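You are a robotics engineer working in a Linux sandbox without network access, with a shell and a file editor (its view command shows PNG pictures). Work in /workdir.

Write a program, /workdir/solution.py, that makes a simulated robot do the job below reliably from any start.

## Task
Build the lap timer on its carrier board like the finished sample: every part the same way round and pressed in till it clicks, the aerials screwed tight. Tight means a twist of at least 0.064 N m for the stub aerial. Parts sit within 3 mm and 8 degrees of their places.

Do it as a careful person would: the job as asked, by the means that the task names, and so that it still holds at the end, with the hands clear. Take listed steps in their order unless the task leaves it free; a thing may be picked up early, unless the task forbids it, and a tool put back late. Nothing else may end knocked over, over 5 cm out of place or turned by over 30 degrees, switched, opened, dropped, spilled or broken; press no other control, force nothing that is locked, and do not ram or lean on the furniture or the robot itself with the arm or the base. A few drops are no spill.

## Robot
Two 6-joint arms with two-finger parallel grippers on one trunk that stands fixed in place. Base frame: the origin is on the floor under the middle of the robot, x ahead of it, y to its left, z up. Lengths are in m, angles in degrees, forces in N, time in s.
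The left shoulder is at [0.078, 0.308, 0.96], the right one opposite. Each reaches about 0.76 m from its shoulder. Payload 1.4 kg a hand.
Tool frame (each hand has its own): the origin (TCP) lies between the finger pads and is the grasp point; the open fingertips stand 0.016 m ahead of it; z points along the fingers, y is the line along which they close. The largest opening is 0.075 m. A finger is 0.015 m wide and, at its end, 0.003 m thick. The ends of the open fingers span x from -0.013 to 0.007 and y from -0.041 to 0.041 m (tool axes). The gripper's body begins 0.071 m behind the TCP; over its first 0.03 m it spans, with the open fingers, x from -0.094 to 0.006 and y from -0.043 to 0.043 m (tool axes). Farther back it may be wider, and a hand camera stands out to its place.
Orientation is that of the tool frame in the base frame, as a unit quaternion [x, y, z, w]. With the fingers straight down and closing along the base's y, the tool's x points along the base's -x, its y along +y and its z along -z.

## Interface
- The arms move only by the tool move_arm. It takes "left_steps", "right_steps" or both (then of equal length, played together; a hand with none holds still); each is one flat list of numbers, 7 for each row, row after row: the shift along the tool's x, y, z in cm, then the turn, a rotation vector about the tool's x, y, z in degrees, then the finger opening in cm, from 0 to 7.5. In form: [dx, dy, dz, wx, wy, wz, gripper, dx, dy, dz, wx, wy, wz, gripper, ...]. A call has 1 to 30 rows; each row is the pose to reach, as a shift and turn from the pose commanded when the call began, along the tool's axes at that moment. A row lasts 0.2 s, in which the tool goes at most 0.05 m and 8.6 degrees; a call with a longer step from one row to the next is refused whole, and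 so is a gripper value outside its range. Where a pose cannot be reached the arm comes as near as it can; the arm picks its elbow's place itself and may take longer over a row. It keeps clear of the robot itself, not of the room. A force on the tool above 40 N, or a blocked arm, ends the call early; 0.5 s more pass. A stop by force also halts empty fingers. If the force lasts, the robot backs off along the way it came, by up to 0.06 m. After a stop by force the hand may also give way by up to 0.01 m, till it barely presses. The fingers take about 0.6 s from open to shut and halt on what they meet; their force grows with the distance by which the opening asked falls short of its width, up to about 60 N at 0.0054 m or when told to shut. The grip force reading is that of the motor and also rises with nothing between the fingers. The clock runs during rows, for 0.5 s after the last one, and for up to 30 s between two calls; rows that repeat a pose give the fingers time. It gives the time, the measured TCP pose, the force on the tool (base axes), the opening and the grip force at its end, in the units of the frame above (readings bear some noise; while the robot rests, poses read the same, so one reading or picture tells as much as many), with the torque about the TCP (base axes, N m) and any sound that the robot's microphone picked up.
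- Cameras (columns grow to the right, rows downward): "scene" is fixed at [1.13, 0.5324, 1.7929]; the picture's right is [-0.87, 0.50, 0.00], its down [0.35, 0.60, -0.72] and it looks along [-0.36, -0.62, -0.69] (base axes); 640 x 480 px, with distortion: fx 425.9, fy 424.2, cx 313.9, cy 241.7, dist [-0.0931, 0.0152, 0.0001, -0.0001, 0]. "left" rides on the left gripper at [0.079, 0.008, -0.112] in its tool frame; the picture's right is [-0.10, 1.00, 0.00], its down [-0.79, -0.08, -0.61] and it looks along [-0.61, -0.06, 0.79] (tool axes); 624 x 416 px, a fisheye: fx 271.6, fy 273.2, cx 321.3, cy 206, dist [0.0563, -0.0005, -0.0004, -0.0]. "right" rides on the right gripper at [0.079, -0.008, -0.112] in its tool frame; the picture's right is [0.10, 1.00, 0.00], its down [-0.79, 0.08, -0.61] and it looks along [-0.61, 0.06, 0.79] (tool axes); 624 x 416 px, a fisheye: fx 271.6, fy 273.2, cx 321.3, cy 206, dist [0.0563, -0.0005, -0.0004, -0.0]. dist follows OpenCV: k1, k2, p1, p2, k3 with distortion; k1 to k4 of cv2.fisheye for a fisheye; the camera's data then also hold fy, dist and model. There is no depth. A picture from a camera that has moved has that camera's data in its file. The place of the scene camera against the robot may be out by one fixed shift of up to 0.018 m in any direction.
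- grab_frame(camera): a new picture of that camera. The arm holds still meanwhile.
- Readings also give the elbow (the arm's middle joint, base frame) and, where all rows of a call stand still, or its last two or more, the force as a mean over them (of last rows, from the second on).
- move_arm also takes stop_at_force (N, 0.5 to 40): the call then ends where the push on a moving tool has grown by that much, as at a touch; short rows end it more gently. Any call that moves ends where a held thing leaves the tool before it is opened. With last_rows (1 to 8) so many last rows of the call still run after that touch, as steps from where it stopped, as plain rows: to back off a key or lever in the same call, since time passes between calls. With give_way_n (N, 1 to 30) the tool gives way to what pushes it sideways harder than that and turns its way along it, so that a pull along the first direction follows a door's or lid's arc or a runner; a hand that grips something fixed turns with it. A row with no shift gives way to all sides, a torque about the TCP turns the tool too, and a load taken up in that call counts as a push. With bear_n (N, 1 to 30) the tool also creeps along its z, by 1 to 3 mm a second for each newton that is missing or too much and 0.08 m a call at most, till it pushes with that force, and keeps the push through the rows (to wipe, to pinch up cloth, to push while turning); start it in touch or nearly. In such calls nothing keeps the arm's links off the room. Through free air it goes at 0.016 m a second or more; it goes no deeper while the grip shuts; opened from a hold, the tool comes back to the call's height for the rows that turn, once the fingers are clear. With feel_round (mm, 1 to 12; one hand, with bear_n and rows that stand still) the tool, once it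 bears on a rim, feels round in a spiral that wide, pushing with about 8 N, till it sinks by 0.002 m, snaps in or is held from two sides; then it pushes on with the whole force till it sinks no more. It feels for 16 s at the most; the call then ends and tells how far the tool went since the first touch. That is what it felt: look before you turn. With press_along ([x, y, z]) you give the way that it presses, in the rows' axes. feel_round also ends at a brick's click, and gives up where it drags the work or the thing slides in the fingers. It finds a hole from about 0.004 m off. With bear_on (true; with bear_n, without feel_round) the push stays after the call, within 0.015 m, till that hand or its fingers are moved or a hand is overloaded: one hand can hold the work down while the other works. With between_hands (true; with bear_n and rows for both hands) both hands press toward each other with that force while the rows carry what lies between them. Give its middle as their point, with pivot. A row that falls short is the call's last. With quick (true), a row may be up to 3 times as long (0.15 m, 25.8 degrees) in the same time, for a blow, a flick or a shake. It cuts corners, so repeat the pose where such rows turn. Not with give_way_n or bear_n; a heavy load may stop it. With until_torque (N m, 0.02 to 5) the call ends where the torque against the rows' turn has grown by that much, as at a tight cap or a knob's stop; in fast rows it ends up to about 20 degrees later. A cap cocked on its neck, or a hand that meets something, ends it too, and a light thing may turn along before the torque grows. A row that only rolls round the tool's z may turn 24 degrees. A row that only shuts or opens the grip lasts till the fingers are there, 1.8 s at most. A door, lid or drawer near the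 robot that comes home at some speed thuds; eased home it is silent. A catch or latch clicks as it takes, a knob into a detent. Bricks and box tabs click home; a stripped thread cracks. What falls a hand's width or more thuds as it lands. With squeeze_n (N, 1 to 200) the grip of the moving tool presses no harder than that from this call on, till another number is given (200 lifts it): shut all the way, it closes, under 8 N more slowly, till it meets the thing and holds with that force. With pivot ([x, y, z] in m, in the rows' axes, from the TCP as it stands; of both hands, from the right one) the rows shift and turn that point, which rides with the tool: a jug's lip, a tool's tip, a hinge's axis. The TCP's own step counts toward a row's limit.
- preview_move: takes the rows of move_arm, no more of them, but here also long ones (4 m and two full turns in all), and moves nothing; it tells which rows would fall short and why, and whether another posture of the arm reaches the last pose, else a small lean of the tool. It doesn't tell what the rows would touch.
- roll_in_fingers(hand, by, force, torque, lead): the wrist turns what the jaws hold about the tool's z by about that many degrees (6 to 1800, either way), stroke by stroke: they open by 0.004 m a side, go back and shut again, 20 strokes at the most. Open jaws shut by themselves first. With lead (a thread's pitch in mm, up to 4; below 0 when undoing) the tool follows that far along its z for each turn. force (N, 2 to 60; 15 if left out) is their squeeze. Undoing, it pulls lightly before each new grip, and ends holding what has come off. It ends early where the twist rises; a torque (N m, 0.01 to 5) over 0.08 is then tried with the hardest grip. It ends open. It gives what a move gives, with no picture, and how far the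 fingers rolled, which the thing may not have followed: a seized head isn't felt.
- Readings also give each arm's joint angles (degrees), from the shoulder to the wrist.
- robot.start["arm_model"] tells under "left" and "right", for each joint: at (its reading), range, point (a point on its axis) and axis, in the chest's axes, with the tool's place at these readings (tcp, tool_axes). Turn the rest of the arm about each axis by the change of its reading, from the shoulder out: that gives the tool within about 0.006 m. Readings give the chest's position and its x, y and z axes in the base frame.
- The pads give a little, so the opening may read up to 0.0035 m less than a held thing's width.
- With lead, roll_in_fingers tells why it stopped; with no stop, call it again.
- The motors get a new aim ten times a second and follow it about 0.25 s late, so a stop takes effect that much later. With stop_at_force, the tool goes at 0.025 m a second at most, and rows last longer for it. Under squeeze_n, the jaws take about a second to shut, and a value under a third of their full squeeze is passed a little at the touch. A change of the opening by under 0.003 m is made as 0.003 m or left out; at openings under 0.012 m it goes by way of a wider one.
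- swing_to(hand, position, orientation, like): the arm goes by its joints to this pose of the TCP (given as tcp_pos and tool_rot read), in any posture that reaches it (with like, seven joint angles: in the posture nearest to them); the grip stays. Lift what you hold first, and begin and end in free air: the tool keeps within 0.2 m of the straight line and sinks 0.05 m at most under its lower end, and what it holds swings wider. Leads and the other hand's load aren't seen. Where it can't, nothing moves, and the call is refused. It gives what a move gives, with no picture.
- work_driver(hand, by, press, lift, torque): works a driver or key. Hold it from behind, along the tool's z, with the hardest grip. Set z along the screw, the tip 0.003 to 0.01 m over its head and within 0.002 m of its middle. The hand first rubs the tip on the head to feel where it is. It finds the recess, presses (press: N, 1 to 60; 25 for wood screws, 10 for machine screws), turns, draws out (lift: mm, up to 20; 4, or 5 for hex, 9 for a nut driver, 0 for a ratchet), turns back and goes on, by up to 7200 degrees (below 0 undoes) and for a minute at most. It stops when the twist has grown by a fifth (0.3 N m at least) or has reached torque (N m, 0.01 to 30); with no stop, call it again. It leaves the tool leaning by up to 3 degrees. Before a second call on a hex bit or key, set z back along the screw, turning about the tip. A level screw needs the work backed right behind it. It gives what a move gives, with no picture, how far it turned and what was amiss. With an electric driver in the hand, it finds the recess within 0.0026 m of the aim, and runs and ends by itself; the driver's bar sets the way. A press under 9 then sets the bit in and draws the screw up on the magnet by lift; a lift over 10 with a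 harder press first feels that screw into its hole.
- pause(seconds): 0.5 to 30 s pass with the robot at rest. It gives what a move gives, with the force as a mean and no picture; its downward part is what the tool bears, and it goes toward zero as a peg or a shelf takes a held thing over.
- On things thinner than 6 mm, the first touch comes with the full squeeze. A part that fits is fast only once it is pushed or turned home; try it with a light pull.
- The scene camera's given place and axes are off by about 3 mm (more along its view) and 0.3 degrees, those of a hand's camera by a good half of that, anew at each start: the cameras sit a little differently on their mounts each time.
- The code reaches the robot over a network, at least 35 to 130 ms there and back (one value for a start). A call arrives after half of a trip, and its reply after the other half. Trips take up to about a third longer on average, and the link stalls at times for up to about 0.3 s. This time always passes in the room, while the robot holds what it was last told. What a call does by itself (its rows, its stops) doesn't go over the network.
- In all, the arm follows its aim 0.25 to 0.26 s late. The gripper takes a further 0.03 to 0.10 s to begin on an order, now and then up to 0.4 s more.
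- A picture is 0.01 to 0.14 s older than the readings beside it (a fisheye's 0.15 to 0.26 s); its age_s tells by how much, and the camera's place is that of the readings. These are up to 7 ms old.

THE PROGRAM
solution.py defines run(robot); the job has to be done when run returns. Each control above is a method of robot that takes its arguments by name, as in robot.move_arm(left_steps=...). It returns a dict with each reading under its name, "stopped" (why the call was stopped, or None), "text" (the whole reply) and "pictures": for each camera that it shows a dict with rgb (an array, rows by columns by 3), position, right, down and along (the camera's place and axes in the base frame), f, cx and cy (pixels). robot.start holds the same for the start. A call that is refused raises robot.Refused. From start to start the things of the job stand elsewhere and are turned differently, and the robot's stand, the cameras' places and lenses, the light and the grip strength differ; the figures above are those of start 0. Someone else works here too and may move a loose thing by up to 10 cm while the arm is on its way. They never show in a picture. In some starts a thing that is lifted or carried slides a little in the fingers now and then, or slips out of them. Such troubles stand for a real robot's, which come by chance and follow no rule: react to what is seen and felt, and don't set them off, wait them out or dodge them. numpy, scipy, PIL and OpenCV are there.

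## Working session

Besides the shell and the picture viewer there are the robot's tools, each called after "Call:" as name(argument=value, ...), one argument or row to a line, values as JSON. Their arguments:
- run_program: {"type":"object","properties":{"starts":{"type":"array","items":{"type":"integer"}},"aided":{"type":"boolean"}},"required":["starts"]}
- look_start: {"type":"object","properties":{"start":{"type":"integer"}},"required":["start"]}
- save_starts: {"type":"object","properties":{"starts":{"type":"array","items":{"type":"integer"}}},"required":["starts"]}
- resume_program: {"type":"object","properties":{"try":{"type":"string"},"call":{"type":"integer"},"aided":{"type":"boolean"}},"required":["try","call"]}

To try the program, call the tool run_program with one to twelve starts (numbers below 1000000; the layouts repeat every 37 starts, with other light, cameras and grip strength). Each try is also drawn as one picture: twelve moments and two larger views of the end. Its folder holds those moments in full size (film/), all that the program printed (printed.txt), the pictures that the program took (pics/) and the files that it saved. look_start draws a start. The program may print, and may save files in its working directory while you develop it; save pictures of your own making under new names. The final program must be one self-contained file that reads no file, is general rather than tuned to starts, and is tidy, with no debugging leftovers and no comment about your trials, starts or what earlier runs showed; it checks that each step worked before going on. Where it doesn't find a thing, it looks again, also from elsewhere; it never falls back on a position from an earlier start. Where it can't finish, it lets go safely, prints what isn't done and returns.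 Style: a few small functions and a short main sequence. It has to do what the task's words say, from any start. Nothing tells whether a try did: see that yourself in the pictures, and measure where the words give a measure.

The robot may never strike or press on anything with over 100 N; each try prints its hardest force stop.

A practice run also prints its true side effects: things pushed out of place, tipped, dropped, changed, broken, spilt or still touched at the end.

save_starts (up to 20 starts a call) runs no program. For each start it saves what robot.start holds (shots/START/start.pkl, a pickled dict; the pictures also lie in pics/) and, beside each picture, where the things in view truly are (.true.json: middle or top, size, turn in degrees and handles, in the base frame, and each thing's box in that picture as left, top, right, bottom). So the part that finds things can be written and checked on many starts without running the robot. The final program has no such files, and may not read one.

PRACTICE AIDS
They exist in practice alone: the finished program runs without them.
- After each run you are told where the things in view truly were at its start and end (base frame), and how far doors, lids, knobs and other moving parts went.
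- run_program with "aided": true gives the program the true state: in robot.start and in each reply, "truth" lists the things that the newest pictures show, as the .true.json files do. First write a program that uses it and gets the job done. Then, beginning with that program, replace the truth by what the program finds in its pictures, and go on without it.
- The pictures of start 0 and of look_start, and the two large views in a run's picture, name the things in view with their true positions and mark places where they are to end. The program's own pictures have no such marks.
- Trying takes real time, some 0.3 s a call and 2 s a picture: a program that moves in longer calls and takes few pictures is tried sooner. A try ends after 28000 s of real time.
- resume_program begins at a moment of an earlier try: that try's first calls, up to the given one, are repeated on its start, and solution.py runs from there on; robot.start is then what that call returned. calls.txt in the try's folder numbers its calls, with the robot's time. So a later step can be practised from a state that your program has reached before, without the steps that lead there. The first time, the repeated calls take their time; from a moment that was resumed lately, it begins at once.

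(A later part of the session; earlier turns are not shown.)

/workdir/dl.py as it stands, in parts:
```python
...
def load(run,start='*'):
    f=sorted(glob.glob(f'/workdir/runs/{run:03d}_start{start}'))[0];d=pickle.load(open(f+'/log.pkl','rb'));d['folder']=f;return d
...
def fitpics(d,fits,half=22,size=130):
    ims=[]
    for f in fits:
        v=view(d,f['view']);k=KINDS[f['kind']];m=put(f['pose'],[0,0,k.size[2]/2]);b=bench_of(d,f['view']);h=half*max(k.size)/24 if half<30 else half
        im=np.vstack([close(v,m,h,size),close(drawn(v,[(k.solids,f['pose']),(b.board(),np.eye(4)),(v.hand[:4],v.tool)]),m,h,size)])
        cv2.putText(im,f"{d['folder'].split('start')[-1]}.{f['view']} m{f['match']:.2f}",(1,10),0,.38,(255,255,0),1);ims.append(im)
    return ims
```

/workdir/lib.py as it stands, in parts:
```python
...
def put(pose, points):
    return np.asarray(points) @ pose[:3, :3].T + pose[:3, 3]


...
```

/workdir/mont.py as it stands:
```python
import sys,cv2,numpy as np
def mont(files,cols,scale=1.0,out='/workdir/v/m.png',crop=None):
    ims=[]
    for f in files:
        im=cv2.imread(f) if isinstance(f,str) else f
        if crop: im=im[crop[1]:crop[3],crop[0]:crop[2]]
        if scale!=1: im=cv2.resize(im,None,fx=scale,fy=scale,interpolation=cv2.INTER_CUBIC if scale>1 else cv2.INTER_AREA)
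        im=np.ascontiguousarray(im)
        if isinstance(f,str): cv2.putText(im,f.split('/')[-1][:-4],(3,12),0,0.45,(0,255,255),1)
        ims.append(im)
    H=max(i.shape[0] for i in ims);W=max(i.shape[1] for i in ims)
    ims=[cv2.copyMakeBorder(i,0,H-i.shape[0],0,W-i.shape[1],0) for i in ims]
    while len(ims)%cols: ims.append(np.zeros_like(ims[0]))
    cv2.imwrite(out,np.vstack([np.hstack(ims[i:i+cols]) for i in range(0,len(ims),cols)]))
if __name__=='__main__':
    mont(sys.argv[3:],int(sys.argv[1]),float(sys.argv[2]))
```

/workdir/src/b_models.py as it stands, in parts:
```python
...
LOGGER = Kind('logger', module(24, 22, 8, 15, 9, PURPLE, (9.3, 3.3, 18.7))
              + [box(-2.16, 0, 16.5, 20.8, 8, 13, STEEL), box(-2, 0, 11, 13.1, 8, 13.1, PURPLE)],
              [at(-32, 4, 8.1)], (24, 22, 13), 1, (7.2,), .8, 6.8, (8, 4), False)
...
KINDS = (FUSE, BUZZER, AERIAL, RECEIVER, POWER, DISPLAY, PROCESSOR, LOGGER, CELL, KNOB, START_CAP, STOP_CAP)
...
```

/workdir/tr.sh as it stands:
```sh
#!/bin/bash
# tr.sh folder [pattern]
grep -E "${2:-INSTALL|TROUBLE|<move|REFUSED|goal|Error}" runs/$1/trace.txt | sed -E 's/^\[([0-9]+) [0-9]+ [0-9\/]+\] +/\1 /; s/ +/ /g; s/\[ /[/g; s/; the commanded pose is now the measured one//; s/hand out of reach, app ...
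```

```bash
cd /workdir; cat dl.py; cat src/c_vision.py
```

```text
from lib import *
import pickle,glob,json,common_dev
from mont import mont
np.set_printoptions(precision=2,suppress=True,linewidth=170,legacy='1.25')
_L={}
def lens_of(folder,arm):
    if (folder,arm) not in _L:
        j=json.load(open(sorted(glob.glob(f'{folder}/pics/*_{arm}.json'))[0]));j['rgb']=np.zeros((416,624,3));_L[folder,arm]=Lens(j)
    return _L[folder,arm]
def load(run,start='*'):
    f=sorted(glob.glob(f'/workdir/runs/{run:03d}_start{start}'))[0];d=pickle.load(open(f+'/log.pkl','rb'));d['folder']=f;return d
def view(d,i):
    v=d['views'][i];f=d['folder'];fs=sorted(x for x in glob.glob(f+'/pics/*.png') if '/000_' not in x)
    fs.sort(key=lambda x:int(x.split('/')[-1].split('_')[0]))
    return View(cv2.imread(fs[i-len(d['views'])] if i>=0 else fs[i])[:,:,::-1].copy(),lens_of(f,v['arm']),v['camera'],v['mount'],v['opening'],v['joints'])
def ortho(v,x0,x1,y0,y1,z,res,grid=0):
    X,Y=np.meshgrid(np.arange(x1,x0,-res),np.arange(y1,y0,-res),indexing='ij')
    uv=v.pixel(np.stack([X,Y,0*X+z],-1)).astype(F32);im=cv2.remap(v.rgb[:,:,::-1].copy(),uv,None,cv2.INTER_CUBIC)
    if grid:
        for x in np.arange(np.ceil(x0/grid)*grid,x1,grid):
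            for y in np.arange(np.ceil(y0/grid)*grid,y1,grid): cv2.circle(im,(int((y1-y)/res),int((x1-x)/res)),2 if x%100==0 and y%100==0 else 1,(255,255,0),-1)
    return im
def close(v,P,half=25,size=150):
    z=np.array(P,float)-origin(v.camera);z/=norm(z);x=np.cross(z,[0,0,1]);x/=norm(x);y=np.cross(z,x);k=np.linspace(-half,half,size)
    uv=v.pixel(P+k[None,:,None]*x+k[:,None,None]*y).astype(F32);return cv2.remap(v.rgb[:,:,::-1].copy(),uv,None,cv2.INTER_CUBIC)
def drawn(v,bodies,alpha=1):
    w=np.s_[0:416,0:624];D=Drawing(v.lens,[(s,inv(v.camera)@p) for s,p in bodies],w);R=mean4(D.colours[D.face]);a=mean4((D.face>0).astype(F32))[...,None]
    return View(np.clip(R if alpha==1 else v.rgb*(1-a*alpha)+R*a*alpha,0,255).astype(np.uint8),v.lens,v.camera,v.mount,v.opening,v.joints)
class FakeRobot:
    Refused=ValueError
    def __init__(s,d):
        st=int(d['folder'].split('start')[-1]);s.start=common_dev.start(st%37)
def rig_of(d):
    rig=Rig(FakeRobot(d));rig.base=d['base']
    for a in rig.arms: a.errors=np.r_[d['errors'][a.name],0,0][:17];a.tcp_sightings=d['tcp'][a.name];rig.sightings[a]=list(d['sightings'][a.name])
    return rig
NAMES={'video receiver module':RECEIVER,'green processor module':PROCESSOR,'purple logger module':LOGGER,'blue display module':DISPLAY,'red power module':POWER,'round buzzer':BUZZER,'yellow fuse':FUSE,'round cell':CELL,'stub aerial':AERIAL,'red key cap':STOP_CAP,'green key cap':START_CAP,'menu knob':KNOB}
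def centre_of(v):
    c=v.camera;r=(c@turn('x',19))[:3,2];return origin(c)-origin(c)[2]*r/r[2]
def parts_of(L): return [Part(KINDS[k],p,q) for k,p,q in L]
def bench_of(d,i):
    v=d['views'][i];b=Bench.__new__(Bench);b.loose,b.fitted=parts_of(v['loose']),parts_of(v['fitted']);b.tray=moved(at(*v['tray']),TRAY);b.carrier=v.get('carrier',np.eye(4));b.failures=[];return b
def fitpics(d,fits,half=22,size=130):
    ims=[]
    for f in fits:
        v=view(d,f['view']);k=KINDS[f['kind']];m=put(f['pose'],[0,0,k.size[2]/2]);b=bench_of(d,f['view']);h=half*max(k.size)/24 if half<30 else half
        im=np.vstack([close(v,m,h,size),close(drawn(v,[(k.solids,f['pose']),(b.board(),np.eye(4)),(v.hand[:4],v.tool)]),m,h,size)])
        cv2.putText(im,f"{d['folder'].split('start')[-1]}.{f['view']} m{f['match']:.2f}",(1,10),0,.38,(255,255,0),1);ims.append(im)
    return ims
# ---------------------------------------------------------------- drawing solids and fitting them to pictures

SIDE_LIGHT = (.72, .66, .6)


def blur(image, sigma):
    return cv2.GaussianBlur(image, (0, 0), sigma)


def grow(image, pixels):
    return cv2.dilate(image, cv2.getStructuringElement(cv2.MORPH_ELLIPSE, (2 * pixels + 1,) * 2))


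def tones(rgb):
    """Brightness and two colour differences, all logarithmic."""
    return np.log(np.asarray(rgb, F32) + 15) @ np.array([[.33, .9, .45], [.34, -.9, .45], [.33, 0, -.9]], F32)


def mean4(samples):
    return (samples[:, :, 0] + samples[:, :, 1] + samples[:, :, 2] + samples[:, :, 3]) * F32(.25)


class Lens:
    """A hand's fisheye, with four sample rays through each pixel."""

    def __init__(self, picture):
        self.focal = np.array([picture['f'], picture['fy']])
        self.centre = np.array([picture['cx'], picture['cy']])
        self.dist = picture['dist']
        self.size = np.array(picture['rgb'].shape[1::-1])
        pixels = np.stack(np.meshgrid(*map(np.arange, self.size)), -1)
        samples = pixels[:, :, None] + np.array([[-1, -3], [3, -1], [1, 3], [-3, 1]]) / 8
        self.rays = np.ascontiguousarray(np.moveaxis(self.ray(samples), -1, 0), F32)
        self.lit = norm((pixels - self.centre) / self.focal, axis=-1) < 1.15

    def bend(self, angle):
        return angle * np.polyval([*self.dist[3::-1], 1], angle ** 2)

    def pixel(self, points):
        off = np.hypot(points[..., 0], points[..., 1]) + 1e-9
        return points[..., :2] * (self.bend(np.arctan2(off, points[..., 2])) / off)[..., None] * self.focal + self.centre

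    def ray(self, pixels):
        flat = (pixels - self.centre) / self.focal
        off = norm(flat, axis=-1, keepdims=True) + 1e-12
        angles = np.linspace(0, 1.6, 3000)
        angle = np.interp(off, self.bend(angles), angles)
        return np.concatenate([flat / off * np.sin(angle), np.cos(angle)], -1)

    def window(self, points, pad):
        pixels = self.pixel(points)
        low = np.clip(pixels.min(0) - pad, 0, self.size - 8).astype(int)
        high = np.clip(pixels.max(0) + pad, low + 8, self.size).astype(int)
        return np.s_[low[1]:high[1], low[0]:high[0]]


class Drawing:
    """Bodies, each (solids, pose in the camera's frame), as a lens sees them within a window."""

    def __init__(self, lens, bodies, window):
        self.rays = lens.rays[(slice(None), *window)]
        self.face = np.zeros(self.rays.shape[1:], np.int32)
        self.nearness = np.zeros(self.rays.shape[1:], F32)
        faces, count = [np.array([[-1, *WOOD, 0, 0, 0]])], 1
        for body, (solids, pose) in enumerate(bodies):
            eye = origin(inv(pose))
            pixels = lens.pixel(put(pose, corners(solids))) - [window[1].start, window[0].start]
            firsts = np.cumsum([0] + [len(s.corners) for s in solids[:-1]])
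            lows = np.maximum(np.minimum.reduceat(pixels, firsts) - 1, 0).astype(int)
            highs = np.minimum(np.maximum.reduceat(pixels, firsts) + 2.5, self.face.shape[1::-1]).astype(int)
            for solid, (left, top), (right, bottom) in zip(solids, lows, highs):
                if right > left and bottom > top:
                    self.cast(solid.normals @ pose[:3, :3].T, solid.offsets - solid.normals @ eye,
                              np.s_[top:bottom, left:right], count)
                count += len(solid.offsets)
            colours = np.concatenate([s.colours for s in solids])
            faces.append(np.c_[np.full(len(colours), body), colours, np.concatenate([s.normals for s in solids])])
        faces = np.concatenate(faces)
        self.body, self.colours, self.normals = faces[:, 0], faces[:, 1:4].astype(F32), faces[:, 4:]

    def cast(self, normals, distances, part, first):
        front = np.flatnonzero(distances < 0)
        if len(front):
            cuts = (normals / distances[:, None]).astype(F32) @ self.rays[(slice(None), *part)].reshape(3, -1)
            entry, nearness = cuts[front].min(0), self.nearness[part]
            hit = (entry > cuts[distances >= 0].max(0)) & (entry > nearness.ravel())
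            nearness[hit.reshape(nearness.shape)] = entry[hit]
            self.face[part][hit.reshape(nearness.shape)] = first + front[cuts[front][:, hit].argmin(0)]

    def paint(self, image, usable, sigma, palette):
        """The drawing in the colours that suit the picture: one for each sort of face, shaded on large ones."""
        sorts = np.unique(np.c_[self.body, self.colours, np.round(self.normals * 1.4)], axis=0, return_inverse=True)[1]
        sort = sorts.ravel()[self.face]
        if palette is None:
            palette = np.zeros((sorts.max() + 1, 3), F32)
            palette[sorts.ravel()] = self.colours
            inside, outside = usable & (sort.min(2) > 0), usable & (sort.max(2) == 0)
            if inside.any():
                palette *= np.clip(image[inside].mean(0) / mean4(palette[sort])[inside].mean(0), .6, 1.8).mean()
            if outside.any():
                palette[0] = np.median(image[outside], 0)
        seen = sort[usable].ravel()
        counts = np.bincount(seen, minlength=len(palette))
        covers = [blur(mean4((sort == k).astype(F32)), sigma) for k in sorted({0, *np.flatnonzero(counts > 12000)})]

        def painted():
            drawn = blur(mean4(palette[sort]), sigma)
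            rest = image - drawn
            for cover in covers:
                pure = cover ** 4 * usable
                drawn += (cover / (blur(pure, 5 * sigma) + .01))[..., None] * blur(rest * pure[..., None], 5 * sigma)
            return drawn

        rest = np.clip(image - painted(), -50, 50)[usable]
        sums = np.stack([np.bincount(seen, np.repeat(rest[:, c], 4), len(palette)) for c in range(3)], 1)
        palette = palette + (sums / (counts[:, None] + 20)).astype(F32)
        return painted(), palette


@dataclass
class View:
    """A hand camera's picture with the camera's pose, the jaws' opening and the joints' readings."""
    rgb: np.ndarray
    lens: Lens
    camera: np.ndarray
    mount: np.ndarray
    opening: float
    joints: np.ndarray
    information: np.ndarray = None  # what the carrier tells of the camera's pose, where it shows

    def __post_init__(self):
        self.hand = hand_solids(self.opening)
        self.clear = self.beside(self.hand)
        self.beyond_tips = self.beside(self.hand[4:])

    def beside(self, solids):
        """The pixels that these pieces of the hand leave free."""
        hidden = np.zeros(self.rgb.shape[:2], np.uint8)
        for solid in solids:
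            outline = self.lens.pixel(put(inv(self.mount), solid.corners)).round().astype(np.int32)
            cv2.fillConvexPoly(hidden, cv2.convexHull(outline), 1)
        hidden[int(self.lens.pixel(put(inv(self.mount), [6, 0, -66]))[1]):] = 1
        return (grow(hidden, 3) == 0) & self.lens.lit

    @property
    def tool(self):
        return self.camera @ inv(self.mount)

    def pixel(self, points):
        return self.lens.pixel(put(inv(self.camera), points))

    def shows(self, solids):
        columns, rows = self.pixel(corners(solids)).T
        return map_coordinates(np.uint8(self.clear), [rows, columns], order=0).mean() > .85


def edge_equations(view, bodies, sigma, palette, usable):
    """Normal equations for the step of the first body that brings its drawn edges onto the picture's."""
    solids, pose = bodies[0]
    window = view.lens.window(put(pose, corners(solids)), 8)
    drawing, usable = Drawing(view.lens, bodies, window), usable[window]
    image = blur(view.rgb[window].astype(F32), np.sqrt(sigma ** 2 - .45))
    drawn, palette = drawing.paint(image, usable, sigma, palette)
    body = drawing.body[drawing.face]
    own, other = (cv2.dilate(np.where(mine, drawing.nearness, 0).max(2), None, iterations=int(sigma + more))
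                  for mine, more in ((body == 0, .6), (body > 0, 1.2)))
    slope = np.stack([cv2.Sobel(drawn, -1, a, 1 - a, scale=1 / 8) for a in (1, 0)], -1)
    edge = usable & (own > other * .985) & ((slope ** 2).sum((2, 3)) > 9)
    if edge.sum() < 20:
        return np.zeros((6, 6)), np.zeros(6), palette, 0.0
    points = put(inv(pose), drawing.rays[:, edge].mean(2).T / own[edge][:, None])
    pixels = view.lens.pixel(put(pose, points))
    flow = np.stack([view.lens.pixel(put(pose @ step(d), points)) - pixels for d in np.eye(6) * 1e-3], -1) * 1e3
    rest = image - drawn
    trust = 1 / (1 + blur((rest ** 2).sum(2), 1.5)[edge] / 500)
    weight = trust / (60 * sigma)
    rows = (slope[edge] @ flow * weight[:, None, None]).reshape(-1, 6)
    return rows.T @ rows, -rows.T @ (rest[edge] * weight[:, None]).ravel(), palette, float((trust ** 2).mean())


def align(view, solids, pose, guess, prior, others=(), sigmas=(2, 2, 1.3, 1.3, .9, .9, .9)):
    """Refines a body's pose. The prior is the guess's inverse covariance, in the body's axes.

    Gives the pose, the information that the picture adds and how well the edges agree (0 to 1).
    """
    eye, palette = inv(view.camera), None
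    others = [(view.hand[:4], inv(view.mount))] + [(s, eye @ p) for s, p in others]
    for sigma in sigmas:
        matrix, pull, palette, agreement = edge_equations(view, [(solids, eye @ pose), *others], sigma, palette,
                                                          view.beyond_tips)
        pose = pose @ step(np.linalg.solve(matrix + prior, pull + prior @ gap(pose, guess)))
    return pose, matrix, agreement


def match_patches(view, solids, reach, size):
    """Corrects the camera's pose roughly by seeking patches of the drawn solids. Gives how many agree."""
    lens, pose = view.lens, inv(view.camera)
    window = lens.window(put(pose, corners(solids)), 4)
    drawing = Drawing(lens, [(solids, pose)], window)
    drawn = blur(mean4(drawing.colours[drawing.face]), 1.2)
    image = cv2.copyMakeBorder(blur(view.rgb.astype(F32), 1), *[reach] * 4, cv2.BORDER_REPLICATE)
    drawn, image = drawn - blur(drawn, 5), (image - blur(image, 5))[window[0].start:, window[1].start:]
    points, pixels = [], []
    for y in range(0, drawn.shape[0] - size + 1, size // 2):
        for x in range(0, drawn.shape[1] - size + 1, size // 2):
            patch, middle = np.s_[y:y + size, x:x + size], (y + size // 2, x + size // 2)
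            if drawing.face[middle].min() and view.clear[window][patch].mean() > .85 and drawn[patch].std() > 8:
                field_of_search = image[y:y + size + 2 * reach, x:x + size + 2 * reach]
                _, best, _, place = cv2.minMaxLoc(cv2.matchTemplate(field_of_search, drawn[patch], cv2.TM_CCOEFF_NORMED))
                pixel = np.array([window[1].start + middle[1], window[0].start + middle[0]])
                if best > .45:
                    points.append(put(view.camera, lens.ray(pixel) / drawing.nearness[middle].mean()))
                    pixels.append(pixel + place - reach)
    if len(points) < 5:
        return 0

    def misses(change):
        return lens.pixel(put(pose @ step(change), points)) - pixels

    change = np.zeros(6)
    for scale in (reach / 4, 1.5):
        change = least_squares(lambda c: np.r_[misses(c).ravel(), c * np.repeat([.07, .3], 3)], change,
                               loss='cauchy', f_scale=scale).x
    view.camera = inv(pose @ step(change))
    return int((norm(misses(change), axis=1) < 2.5).sum())


def register(view, solids, others=(), reaches=(16,), doubt=3.0):
    """Fixes the camera's pose by the carrier in its picture. Gives the fit's information, or None."""
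    before = view.camera
    agreeing = min(match_patches(view, solids, reach, 24 + reach // 3) for reach in reaches)
    start, view.camera = before @ inv(view.camera), before
    if agreeing < 10:
        return None
    prior = spread(*[doubt] * 3, *[doubt / 4] * 3, pose=before)
    pose, information, _ = align(view, solids, start, np.eye(4), prior, others, (1.5, 1.1, .9, .9))
    view.camera = inv(pose) @ before
    return information


def likeness(view, solids, pose, scenery, reach=0):
    """How well the drawn body correlates with the picture where it fits best, and the pose that puts it there."""
    eye = inv(view.camera)
    window = view.lens.window(put(eye @ pose, corners(solids)), 4)
    bodies = [(solids, eye @ pose), (view.hand[:4], inv(view.mount))] + [(s, eye @ p) for s, p in scenery]
    drawing = Drawing(view.lens, bodies, window)
    upward = np.where(drawing.body == 0, drawing.normals @ pose[2, :3], drawing.normals[:, 2]).clip(0, 1)[:, None]
    drawn = tones(blur(mean4((drawing.colours * (SIDE_LIGHT + upward * np.subtract(1, SIDE_LIGHT)))[drawing.face]), 1))
    own = grow(np.uint8((drawing.body[drawing.face] == 0).any(2)), 3).astype(F32) * view.clear[window]
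    wider = tuple(slice(part.start, part.stop + 2 * reach) for part in window)
    seen, usable = (cv2.copyMakeBorder(image, *[reach] * 4, cv2.BORDER_CONSTANT)[wider]
                    for image in (tones(blur(view.rgb.astype(F32), .6)), view.clear.astype(F32)))

    def total(image, template):
        return cv2.matchTemplate(usable * image, own * template, cv2.TM_CCORR).astype(float)

    count, products, powers = total(1, 1) + 1e-3, 0, np.zeros((2, 1, 1))
    for a, b in zip(np.moveaxis(seen - seen.mean((0, 1)), -1, 0), np.moveaxis(drawn - drawn.mean((0, 1)), -1, 0)):
        sums = total(a, 1), total(1, b)
        products = products + total(a, b) - sums[0] * sums[1] / count
        powers = powers + np.array([total(a * a, 1), total(1, b * b)]) - np.square(sums) / count
    scores = products / np.sqrt(np.abs(powers.prod(0)) + 1) * np.minimum(count / (.7 * own.sum() + 1), 1)
    row, column = np.unravel_index(scores.argmax(), scores.shape)
    middle = put(eye @ pose, corners(solids).mean(0))
    shift = view.lens.ray(view.lens.pixel(middle) + [column - reach, row - reach]) * norm(middle) - middle
    return scores.max(), at(*view.camera[:3, :3] @ shift) @ pose


def finger_offset(view, mount):
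    """Where the TCP is in the camera's frame, from the edges of the open fingers."""
    grey, eye = blur(view.rgb.astype(F32).mean(2), .7), inv(mount)
    z, across, rows = np.arange(14, -37, -2.), np.arange(-9, 9.01, .1), []
    front, back, thick = (np.interp(-z, -FINGER[:, 0], column) for column in FINGER.T[1:])
    for side in (1, -1):
        outer = np.c_[front, side * (view.opening / 2 + thick), z]
        inner = np.c_[back, np.full(len(z), side * (view.opening / 2 + .5)), z][:11]
        for edge, way in ((put(eye, outer), side), (put(eye, inner), -side)):
            pixels = view.lens.pixel(edge)
            normal = np.gradient(pixels, axis=0)[:, ::-1] * [1, -1]
            normal *= np.sign(normal[:, :1]) * way / norm(normal, axis=1, keepdims=True)
            lines = pixels[:, None] + normal[:, None] * across[:, None]
            shade = map_coordinates(grey, [lines[..., 1], lines[..., 0]])
            rise = (shade[:, 10:] - shade[:, :-10]) / (shade[:, :-10] + 20)
            rise *= np.minimum.accumulate(shade, 1)[:, :-10] < 70
            flow = [((view.lens.pixel(edge + d) - pixels) * normal).sum(1) * 10 for d in np.eye(3) * .1]
            rows.append(np.stack([across[5:-5][rise.argmax(1)], *flow], 1) * np.clip(rise.max(1) / .4, 0, 1)[:, None])
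    rows = np.concatenate(rows)
    fit = least_squares(lambda x: np.r_[rows[:, 1:] @ x - rows[:, 0], x * .15], np.zeros(3), loss='cauchy', f_scale=.4)
    return origin(eye) + fit.x
```

```bash
cd /workdir; export OMP_NUM_THREADS=1 OPENBLAS_NUM_THREADS=1; cat > t1.py <<'E'
from dl import *
d=load(25,9)
F=[f for f in d['fits'] if KINDS[f['kind']] is LOGGER][:8]
ims=fitpics(d,F,26,170)
d=load(25,0)
F=[f for f in d['fits'] if KINDS[f['kind']] is LOGGER][:8]
ims2=fitpics(d,F,26,170)
mont(ims+ims2,8)
E
python t1.py; cat mont.py; cat src/d_detect.py
```

```text
import sys,cv2,numpy as np
def mont(files,cols,scale=1.0,out='/workdir/v/m.png',crop=None):
    ims=[]
    for f in files:
        im=cv2.imread(f) if isinstance(f,str) else f
        if crop: im=im[crop[1]:crop[3],crop[0]:crop[2]]
        if scale!=1: im=cv2.resize(im,None,fx=scale,fy=scale,interpolation=cv2.INTER_CUBIC if scale>1 else cv2.INTER_AREA)
        im=np.ascontiguousarray(im)
        if isinstance(f,str): cv2.putText(im,f.split('/')[-1][:-4],(3,12),0,0.45,(0,255,255),1)
        ims.append(im)
    H=max(i.shape[0] for i in ims);W=max(i.shape[1] for i in ims)
    ims=[cv2.copyMakeBorder(i,0,H-i.shape[0],0,W-i.shape[1],0) for i in ims]
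    while len(ims)%cols: ims.append(np.zeros_like(ims[0]))
    cv2.imwrite(out,np.vstack([np.hstack(ims[i:i+cols]) for i in range(0,len(ims),cols)]))
if __name__=='__main__':
    mont(sys.argv[3:],int(sys.argv[1]),float(sys.argv[2]))
# ---------------------------------------------------------------- finding loose parts

PITCH = 1.5  # mm between the samples of a patch
MAP_START, MAP_SIZE = np.array([-340, -800]), (600, 1400)


@dataclass(eq=False)
class Part:
    kind: Kind
    pose: np.ndarray
    quality: float = 1.0

    @property
    def middle(self):
        return put(self.pose, [0, 0, self.kind.size[2] / 2])

    @property
    def solids(self):
        return moved(self.pose, self.kind.solids)


def height_map(solids, ground=None):
    """The height of the solids over each square millimetre."""
    heights = np.full(MAP_SIZE, -200, F32) if ground is None else ground.copy()
    for solid in solids:
        low = np.clip(np.floor(solid.corners.min(0)[:2]) - MAP_START, 0, MAP_SIZE).astype(int)
        high = np.clip(np.ceil(solid.corners.max(0)[:2]) + 1 - MAP_START, 0, MAP_SIZE).astype(int)
        x, y = np.ogrid[low[0]:high[0], low[1]:high[1]]
        top, bottom = np.inf, -np.inf
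        for (a, b, c), offset in zip(solid.normals, solid.offsets):
            level = (offset - a * (x + MAP_START[0]) - b * (y + MAP_START[1])) / (c if abs(c) > 1e-6 else 1e-6)
            top, bottom = (top, np.maximum(bottom, level)) if c < -1e-6 else (np.minimum(top, level), bottom)
        cells = heights[low[0]:high[0], low[1]:high[1]]
        np.maximum(cells, np.where(top >= bottom, top, -200), out=cells)
    return heights


def height_at(heights, points):
    rows, columns = (np.clip(points[..., i] - (MAP_START[i] - .5), 0, MAP_SIZE[i] - 1).astype(int) for i in (0, 1))
    return heights[rows, columns]


def tray_shift(view):
    """How far the kit tray stands from its drawn place. Its top is less yellow than the bench."""
    low, high = TRAY[0].corners.min(0), TRAY[0].corners.max(0)
    x, y = (np.arange(low[i] - 22, high[i] + 23) for i in (0, 1))
    pixels = view.pixel(np.stack(np.broadcast_arrays(x[:, None], y, high[2]), -1)).astype(F32)
    yellow, clear = (cv2.remap(image.astype(F32), pixels, None, cv2.INTER_LINEAR)
                     for image in (tones(blur(view.rgb.astype(F32), 1))[..., 2], view.clear))
    shift = []
    for image, usable in ((yellow, clear), (yellow.T, clear.T)):
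        rise = ((image[4:] - image[:-4]).clip(-.08, .08) * usable[4:] * usable[:-4])[:, 35:-35].sum(1)
        shift.append(np.convolve(rise[-41:] - rise[:41], [1, 2, 1], 'same').argmax() - 20)
    return shift


def rests(kind):
    """The ways in which a part can lie on a level top, the usual ones first."""
    sides = [turn('y', 90) @ turn('z', spin) for spin in ((0,) if kind.round else (0, 90, 180, 270)[:4 // kind.symmetry])]
    ways = [np.eye(4), turn('y', 180), *sides]
    if kind in (CELL, AERIAL):
        ways = [sides[0], ways[0]]
    ways = [way @ at(z=-kind.size[2] / 2) for way in ways]
    return [at(z=-put(way, corners(kind.solids))[:, 2].min()) @ way for way in ways]


def unlike(seen, colour, darker, brighter):
    """Under 1 where a tone could be this colour in some light."""
    strength = norm(colour[1:]) + 1e-6
    along = seen[..., 1:] @ colour[1:] / strength - strength
    across = seen[..., 1:] @ (colour[:0:-1] * [1, -1]) / strength
    light = seen[..., 0] - colour[0]
    off = np.maximum(np.maximum(-light - darker, light - brighter), 0)
    return (along / (.25 + .45 * strength)) ** 2 + (across / (.25 + .15 * strength)) ** 2 + (off / .45) ** 2


def outlines(kind, turns, plane, steps):
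    """A part in each orientation as seen square to a plane: twice the colour's number, plus one if it faces up."""
    to_part = (np.swapaxes(turns[:, :3, :3], 1, 2) @ plane[:3, :3]).astype(F32)
    grid = np.stack(np.broadcast_arrays(steps, steps[:, None], 1), -1).astype(F32)
    shape = (len(turns), len(steps), len(steps))
    depth, face, colours = np.full(shape, np.inf, F32), np.full(shape, -1, np.int8), {}
    for solid in moved(at(z=-kind.size[2] / 2), kind.solids):
        outline = solid.corners @ to_part[..., :2]
        inside = (steps >= outline.min(1)[..., None]) & (steps <= outline.max(1)[..., None])
        which, row, column = np.nonzero(inside[:, 1, :, None] & inside[:, 0, None])
        normals = (solid.normals @ to_part + 1e-6).astype(F32).T
        slope = normals[2][:, which]
        cuts = (solid.offsets.astype(F32)[:, None] - normals[0][:, which] * grid[row, column, 0]
                - normals[1][:, which] * grid[row, column, 1]) / slope
        entries = np.where(slope < 0, cuts, -np.inf)
        entry = entries.max(0)
        hit = (entry < np.where(slope < 0, np.inf, cuts).min(0)) & (entry < depth[which, row, column])
        numbers = [2 * colours.setdefault(tuple(colour), len(colours)) for colour in solid.colours]
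        looks, place = numbers + (turns[:, 2, :3] @ solid.normals.T > .5), (which[hit], row[hit], column[hit])
        depth[place], face[place] = entry[hit], looks[which[hit], entries[:, hit].argmax(0)]
    return face, list(colours)


class Scan:
    """A picture parted into bench and things, in which parts are sought one after the other."""

    def __init__(self, view, tray, board):
        self.view, self.ground = view, height_map([TABLE, MAT, tray[0]])
        eye = inv(view.camera)
        tops = ([TABLE], [MAT], tray)
        bodies = [(solids, eye) for solids in (*tops, FIXTURES, board)]
        drawing = Drawing(view.lens, bodies, np.s_[0:view.lens.size[1], 0:view.lens.size[0]])
        body = drawing.body[drawing.face[:, :, 0]]
        self.points = put(view.camera, np.moveaxis(drawing.rays[..., 0], 0, -1) / (drawing.nearness[..., :1] + 1e-6))
        self.known = view.clear & (grow(np.uint8((body < 0) | (body > 2)), 1) == 0)
        image = blur(view.rgb.astype(F32), .6)
        areas = [(self.known & (body == i), colour) for i, colour in enumerate((WOOD, PINK, PLANK))]
        areas = [(area, colour, np.median(image[area], 0)) for area, colour in areas if area.sum() > 300]
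        gain = np.average([usual / colour for _, colour, usual in areas] + [np.ones(3)], 0,
                          [area.sum() for area, _, _ in areas] + [1])
        self.tones = tones(image / gain)
        self.thing = self.known.astype(F32)
        for area, _, usual in areas:
            near = grow(np.uint8(area), 4) > 0
            self.thing[near] = np.minimum(self.thing, self.unlike_top(area, tones(usual / gain)))[near]
        self.taken = np.zeros_like(self.thing)

    def unlike_top(self, area, usual):
        """How much each pixel differs from this top as it looks nearby, in glare or in shade."""
        shaded = unlike(self.tones, usual, .5, .2) * 4
        plain = area * (shaded < .6)
        for _ in range(5):
            weight = (plain * area).astype(F32)
            local = (blur(self.tones * weight[..., None], 5) + usual * 1e-3) / (blur(weight, 5) + 1e-3)[..., None]
            differs = (((self.tones - local) / [.28, .16, .2]) ** 2).sum(2)
            plain = (differs < .3) | (shaded < .3)
        return np.minimum(np.minimum(differs, shaded), 1)

    def patch(self, point):
        """Samples the picture on a plane through the point that faces the camera."""
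        self.plane = facing(self.view.camera, point)
        steps = np.arange(-36, 37) * PITCH
        grid = put(self.plane, np.stack(np.broadcast_arrays(steps, steps[:, None], 0), -1))
        pixels = self.view.pixel(grid).astype(F32)
        seen, thing, known, taken = (cv2.remap(image.astype(F32), pixels, None, cv2.INTER_LINEAR)
                                     for image in (self.tones, self.thing, self.known, self.taken))
        self.sample, self.gains = (seen, thing, known, taken), {}

    def gain(self, colour, upward):
        """What each sample of the patch says for a face of this colour."""
        if (colour, upward) not in self.gains:
            seen, thing, known, taken = self.sample
            misfit = np.minimum(unlike(seen, tones(np.multiply(colour, 1 if upward else SIDE_LIGHT)), .2, .2), 1)
            self.gains[colour, upward] = (thing - .8 * misfit) * known * (1 - taken) - .3 * taken - .05 * (1 - known)
        return self.gains[colour, upward]

    def match(self, kind, turns, reach):
        """For each of a part's orientations its best score in the patch, its shift there and its area."""
        half = int(norm(kind.size) / 2 / PITCH)
        reach = min(reach, 36 - half)
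        steps = np.arange(-half, half + 1) * PITCH
        face, looks = outlines(kind, turns, self.plane, steps)
        scores, edge = 0, 36 - half - reach
        for index in np.unique(face)[1:]:
            gain = self.gain(looks[index // 2], index % 2)[edge:73 - edge, edge:73 - edge].astype(F32)
            used = (face == index).any(0)
            shifted = np.lib.stride_tricks.sliding_window_view(gain, (2 * reach + 1,) * 2)[used]
            scores = scores + (face[:, used] == index).astype(F32) @ shifted.reshape(len(shifted), -1)
        shifts = (np.stack(np.divmod(scores.argmax(1), 2 * reach + 1)[::-1], 1) - reach) * PITCH
        return scores.max(1), shifts, (face >= 0).sum((1, 2))

    def rest_on_ground(self, kind, attitude, shift):
        """The pose in which the part lies on the ground, on the line of sight through this shift."""
        eye, middle = origin(self.view.camera), put(self.plane, [*shift, 0])
        points = put(attitude, corners(kind.solids) - [0, 0, kind.size[2] / 2])
        for _ in range(2):
            under = np.maximum(height_at(self.ground, middle + points * [.6, .6, 1]), BENCH)
            level = attitude[2, :3].max() > .995 or attitude[2, :3].min() < -.995
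            height = (np.median(under) if level else under.min()) - points[:, 2].min()
            middle = eye + (middle - eye) * (height - eye[2]) / (middle[2] - eye[2])
        return at(*middle) @ attitude @ at(z=-kind.size[2] / 2)

    def guesses(self, kind):
        """The likeliest few orientations of a part in the patch: (score, orientation, shift)."""
        yaws = turn('z', np.arange(0, 360, 20))
        ways = [frame(way[:3, :3], (0, 0, 0)) for way in rests(kind)]
        turns = [(yaws[:len(yaws) // kind.symmetry + 1] if abs(way[2, 2]) > .5 else yaws) @ way for way in ways]
        odds = np.concatenate([np.full(len(t), 1 if i == 0 or kind is FUSE else .87) for i, t in enumerate(turns)])
        turns = np.concatenate(turns)
        scores, shifts, _ = self.match(kind, turns, 12 if max(kind.size) > 30 else 8)
        return [(scores[i] * odds[i], turns[i], shifts[i]) for i in np.argsort(-scores * odds)[:3]]

    def polish(self, kind, attitude, shift):
        """Turns and tilts a guess to its best score. Gives the score and the part."""
        self.patch(self.rest_on_ground(kind, attitude, shift)[:3] @ [0, 0, kind.size[2] / 2, 1])
        start, up = attitude, attitude[2, :3]
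        for size in (16, 10, 10, 6, 3):
            turns = np.array([start] + [turn(axis, size * way) @ attitude for axis in 'zxy' for way in (1, -1)] + [attitude])
            scores, shifts, areas = self.match(kind, turns, 3)
            tilts = np.degrees(np.arccos(np.clip(turns[:, 2, :3] @ up, -1, 1)))
            scores = scores - areas * (.015 * (tilts > 1) + .0012 * tilts)
            best = scores.argmax()
            attitude = turns[best]
        return scores[best], Part(kind, self.rest_on_ground(kind, attitude, shifts[best]), scores[best] / areas[best])

    def best_part(self, point, kinds):
        self.patch(point)
        plane = self.plane
        guesses = sorted(((*guess, kind) for kind in kinds for guess in self.guesses(kind)), key=lambda g: -g[0])
        results = []
        for score, attitude, shift, kind in guesses[:6]:
            if score > max(.75 * guesses[0][0], 15):
                self.plane = plane
                results.append(self.polish(kind, attitude, shift))
        return max(results, key=lambda r: r[0])[1] if results else None

    def parts(self, kinds, centre, radius):
        """All parts of these kinds that lie within the radius."""
        x, y = self.points[..., 0], self.points[..., 1]
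        open_ground = (np.hypot(x - centre[0], y - centre[1]) < radius) & (x < 130) & (y > -640)
        sigma = 4.5 * self.view.lens.focal[0] / norm(centre - origin(self.view.camera))
        found = []
        for _ in range(30):
            heat = blur(self.thing * (1 - self.taken), sigma) * open_ground
            peak = np.unravel_index(heat.argmax(), heat.shape)
            if heat[peak] < .4:
                break
            sight = self.points[peak] - origin(self.view.camera)
            part = self.best_part(self.points[peak] + sight * 7 / sight[2], kinds)
            if part and part.quality > .35:
                outline = cv2.convexHull(self.view.pixel(corners(part.solids)).round().astype(np.int32))
                cv2.fillConvexPoly(self.taken, outline, 1)
                found.append(part)
                if self.taken[peak]:
                    continue
            open_ground &= norm(self.points - self.points[peak], axis=-1) > 9
        return found
```

View /workdir/v/m.png

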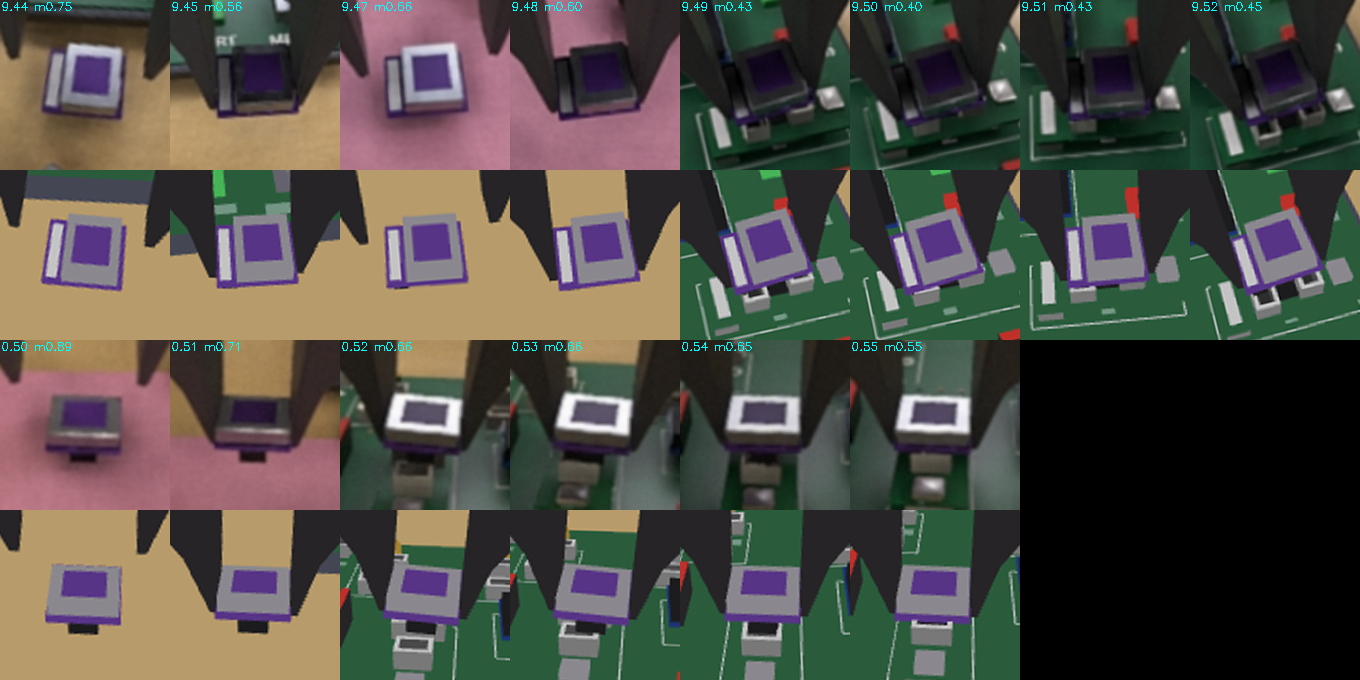

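```bash
cd /workdir; export OMP_NUM_THREADS=1 OPENBLAS_NUM_THREADS=1; cat > t1.py <<'E'
from dl import *
d=load(25,9)
for f in [f for f in d['fits'] if KINDS[f['kind']] is LOGGER][:16]:
    v=d['views'][f['view']];T={t['name']:t for t in v['truth']}
    L=T.get('logger');P=T.get('processor');C=[t for n,t in T.items() if 'carrier' in n]
    print(f['view'],'est',put(f['pose'],[0,0,6.5]),L and (L['centre'],L['yaw'],L['tilt']),P and (P['centre'],P['yaw'],P['tilt']),[c['centre'] for c in C])
print(list(T))
E
python t1.py
```

```text
44 est [-97.11 -74.13  -5.07] None None []
45 est [-95.82 -73.74  19.91] None None []
47 est [-100.83 -200.75    4.95] None None []
48 est [-100.72 -199.36   30.8 ] None None []
49 est [-28.39   5.45  27.68] None None []
50 est [-28.74   4.87  21.73] None None []
51 est [-31.72   4.07  20.58] None None []
52 est [-29.11   2.78  28.37] None None []
53 est [-28.16   4.86  23.13] None None []
54 est [-33.42   7.18  22.22] None None []
55 est [-35.09   5.09  28.14] None None []
56 est [-35.99   5.68  22.58] None None []
57 est [-33.08   2.43  21.76] None None []
58 est [-37.06   3.9   26.48] None None []
59 est [-35.04   3.04  22.72] None None []
60 est [-32.59   9.67  22.  ] None None []
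['video receiver module', 'green processor module', 'purple logger module', 'blue display module', 'red power module', 'round buzzer', 'round cell', 'stub aerial', 'red key cap']
```

```bash
cd /workdir; export OMP_NUM_THREADS=1 OPENBLAS_NUM_THREADS=1; sed -i "s/T.get('logger')/T.get('purple logger module')/; s/T.get('processor')/T.get('green processor module')/" t1.py; python t1.py; grep -n "truth_near" -r dev | head -3; python - <<'E'
import pickle
d=pickle.load(open('/workdir/runs/025_start9/log.pkl','rb'))
print(d['base'][:3,3], d['views'][50]['truth'][2])
E
```

```text
44 est [-97.11 -74.13  -5.07] ([0.353, 0.026, 0.767], -3.0, 0) ([0.419, 0.104, 0.779], -90.0, 0) []
45 est [-95.82 -73.74  19.91] ([0.353, 0.026, 0.794], -3.0, 0) ([0.419, 0.104, 0.779], -90.0, 0) []
47 est [-100.83 -200.75    4.95] ([0.349, -0.101, 0.773], 30.0, 0) ([0.419, 0.104, 0.779], -90.0, 0) []
48 est [-100.72 -199.36   30.8 ] ([0.348, -0.1, 0.799], 30.0, 0) ([0.419, 0.104, 0.779], -90.0, 0) []
49 est [-28.39   5.45  27.68] ([0.423, 0.107, 0.801], -89.0, 9) ([0.419, 0.104, 0.779], -90.0, 0) []
50 est [-28.74   4.87  21.73] ([0.423, 0.107, 0.795], -89.0, 11) ([0.419, 0.104, 0.779], -90.0, 0) []
51 est [-31.72   4.07  20.58] ([0.419, 0.105, 0.792], -90.0, 3) ([0.419, 0.104, 0.779], -90.0, 0) []
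52 est [-29.11   2.78  28.37] ([0.422, 0.103, 0.8], -90.0, 8) ([0.419, 0.104, 0.779], -90.0, 0) []
53 est [-28.16   4.86  23.13] ([0.423, 0.105, 0.795], -89.0, 9) ([0.419, 0.104, 0.779], -90.0, 0) []
54 est [-33.42   7.18  22.22] ([0.417, 0.107, 0.794], -90.0, 5) ([0.419, 0.104, 0.779], -90.0, 0) []
55 est [-35.09   5.09  28.14] ([0.416, 0.106, 0.8], -91.0, 10) ([0.419, 0.104, 0.779], -90.0, 0) []
56 est [-35.99   5.68  22.58] ([0.415, 0.106, 0.795], -90.0, 10) ([0.419, 0.104, 0.779], -90.0, 0) []
57 est [-33.08   2.43  21.76] ([0.418, 0.103, 0.793], -90.0, 1) ([0.419, 0.104, 0.779], -90.0, 0) []
58 est [-37.06   3.9   26.48] ([0.414, 0.104, 0.798], -90.0, 8) ([0.419, 0.104, 0.779], -90.0, 0) []
59 est [-35.04   3.04  22.72] ([0.416, 0.103, 0.794], -90.0, 8) ([0.419, 0.104, 0.779], -90.0, 0) []
60 est [-32.59   9.67  22.  ] ([0.418, 0.11, 0.793], -90.0, 3) ([0.419, 0.104, 0.779], -90.0, 0) []
['video receiver module', 'green processor module', 'purple logger module', 'blue display module', 'red power module', 'round buzzer', 'round cell', 'stub aerial', 'red key cap']
dev/x3.py:1:def truth_near(b,p):
dev/x3.py:19:        h.sight(self.pose(UP*50));z=off(h,h.part.pose,self.seat)[2];say('   T',truth_near(b,h.part))
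dev/x3.py:30:        pt=origin(h.drift@poses[0]);lever=(origin(arm.pose)-pt)/1e3;T=truth_near(b,h.part)
[-442.7236766   -98.91552138 -771.6       ] {'name': 'video receiver module', 'centre': [0.343, -0.229, 0.774], 'size': [0.024, 0.028, 0.015], 'yaw': -22.0, 'tilt': 0, 'foot_top_z': [0.766, 0.781]}
```

```bash
cd /workdir; for s in 3 10 5 14 23; do echo == $s; ./tr.sh 025_start$s "INSTALL|TROUBLE|<move|REFUSED|goal|Error|FORCE|CARRIER|cost inf" 110 | grep -v "heard': 'snap'}$" | sed -E 's/\[[-0-9. ]+\]//; s/stopped.: .stopped in//' | tr '\n' ';' | sed 's/;[0-9]* INSTALL/\nINSTALL/g'; echo; done
```

```text
== 3
40 INSTALL fuse ;49 goal stage  p-41 y-150 l-0 slack 18;63 goal SEAT  p-1 y90 l-0 slack 10;76 FORCE 16 True 
INSTALL video receiver ;82 take video receiver  yaw -20 tilt 0 q0.52 right p-0 y-20 l0 cost inf;84 <move_arm> {' row 24 (right hand): the force on the tool passed its limit at 40 N (the;86 TROUBLE the right arm was stopped on its way
INSTALL menu knob ;95 goal SEAT  p2 y135 l0 slack 17;108 FORCE 16 True 
INSTALL green key cap ;118 TROUBLE the green key cap is not where it was
INSTALL red key cap ;127 goal SEAT  p1 y0 l-0 slack 20;139 FORCE 11 True 
INSTALL cell ;145 take cell  yaw 40 tilt 98 q0.84 right p80 y40 l6 cost inf;151 <move_arm> {' row 11 (right hand): the force on the tool passed its limit at 40 N (th;154 TROUBLE the hand does not hold the cell squarely;
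== 10
40 INSTALL fuse ;50 goal stage  p-40 y150 l-0 slack 19;65 goal stage  p50 y-0 l0 slack 18;79 goal stage  p50 y-0 l0 slack 18;93 goal stage  p49 y-0 l0 slack 18;107 goal stage  p50 y-0 l0 slack 18;118 TROUBLE the fuse is not where it was
INSTALL video receiver ;127 goal SEAT  p40 y-0 l-0 slack 11;137 <move_arm> {' row 19 (right hand): the arm was blocked'};141 <move_arm> {' row 5 (right hand): the arm was blocked'};142 FORCE 16 False ;160 FORCE 16 True 
INSTALL menu knob ;173 goal SEAT  p-11 y135 l-0 slack 15;186 FORCE 16 True 
INSTALL green key cap ;TypeError: cannot unpack non-iterable NoneType object
INSTALL red key cap ;ValueError: min() iterable argument is empty
INSTALL cell ;196 take cell  yaw 97 tilt 90 q0.90 right p90 y97 l0 cost inf;199 TROUBLE the cell is not where it was;
== 5
40 INSTALL fuse ;50 goal stage  p60 y-30 l0 slack 21;ValueError: min() iterable argument is empty
INSTALL video receiver ;68 goal stage  p45 y-0 l1 slack 28;84 goal SEAT  p15 y-1 l1 slack 19;96 FORCE 11 True 
INSTALL menu knob ;ValueError: min() iterable argument is empty
INSTALL green key cap ;104 <move_arm> {'right OOR': 'row 6 (row 6: the arm is stretched; short by 0.011 m and 1.0 degrees)'};106 TROUBLE the right arm was stopped on its way
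INSTALL red key cap ;117 goal SEAT  p1 y0 l-0 slack 27;129 FORCE 11 True 
INSTALL cell ;142 goal SEAT  p4 y90 l0 slack 19;149 FORCE 11 True ;
== 14
40 INSTALL fuse ;50 goal stage  p16 y30 l-0 slack 11;66 goal SEAT  p54 y0 l-0 slack 15;79 <move_arm> {' row 6 (left hand): the arm was blocked'};80 FORCE 11 False ;93 <move_arm> {' row 20 (left hand): the arm was blocked'};96 <move_arm> {' row 11 (left hand): the arm was blocked'};97 FORCE 11 False ;110 <move_arm> {' row 20 (left hand): the arm was blocked'};113 <move_arm> {' row 11 (left hand): the arm was blocked'};114 FORCE 11 False ;127 <move_arm> {' row 20 (left hand): the arm was blocked'};131 <move_arm> {' row 4 (left hand): the arm was blocked'};132 FORCE 16 False ;145 <move_arm> {' row 20 (left hand): the arm was blocked'};148 <move_arm> {' row 11 (left hand): the arm was blocked'};149 FORCE 11 False ;162 <move_arm> {' row 20 (left hand): the arm was blocked'};165 <move_arm> {' row 11 (left hand): the arm was blocked'};166 FORCE 11 False ;179 <move_arm> {' row 20 (left hand): the arm was blocked'};182 <move_arm> {' row 11 (left hand): the arm was blocked'};183 FORCE 11 False ;196 <move_arm> {' row 20 (left hand): the arm was blocked'};199 <move_arm> {' row 11 (left hand): the arm was blocked'};200 FORCE 11 False ;203 TROUBLE the fuse did not click in
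INSTALL video receiver ;216 goal stage  p19 y30 l0 slack 38;230 goal stage  p51 y-0 l0 slack 33;244 goal stage  p50 y0 l-0 slack 33;258 goal stage  p51 y-0 l-0 slack 33;272 goal SEAT  p51 y0 l0 slack 3;285 <move_arm> {' row 6 (left hand): the arm was blocked'};286 FORCE 11 False ;302 <move_arm> {' row 6 (left hand): the arm was blocked'};303 FORCE 11 False ;319 <move_arm> {' row 6 (left hand): the arm was blocked'};320 FORCE 11 False ;333 <move_arm> {' row 20 (left hand): the arm was blocked'};336 <move_arm> {' row 11 (left hand): the arm was blocked'};337 FORCE 11 False ;350 <move_arm> {' row 19 (left hand): the arm was blocked'};353 <move_arm> {' row 11 (left hand): the arm was blocked'};354 FORCE 11 False ;367 <move_arm> {' row 20 (left hand): the arm was blocked'};370 <move_arm> {' row 11 (left hand): the arm was blocked (hand on something outside)'};371 FORCE 11 False ;384 <move_arm> {' row 19 (left hand): the arm was blocked (hand on something outside)'};387 <move_arm> {' row 11 (left hand): the arm was blocked'};388 FORCE 11 False ;401 <move_arm> {' row 20 (left hand): the arm was blocked'};404 <move_arm> {' row 11 (left hand): the arm was blocked (hand on something outside)'};405 FORCE 11 False ;408 TROUBLE the video receiver did not click in;
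== 23
40 INSTALL stub aerial ;48 TROUBLE the hand does not hold the stub aerial squarely;
```

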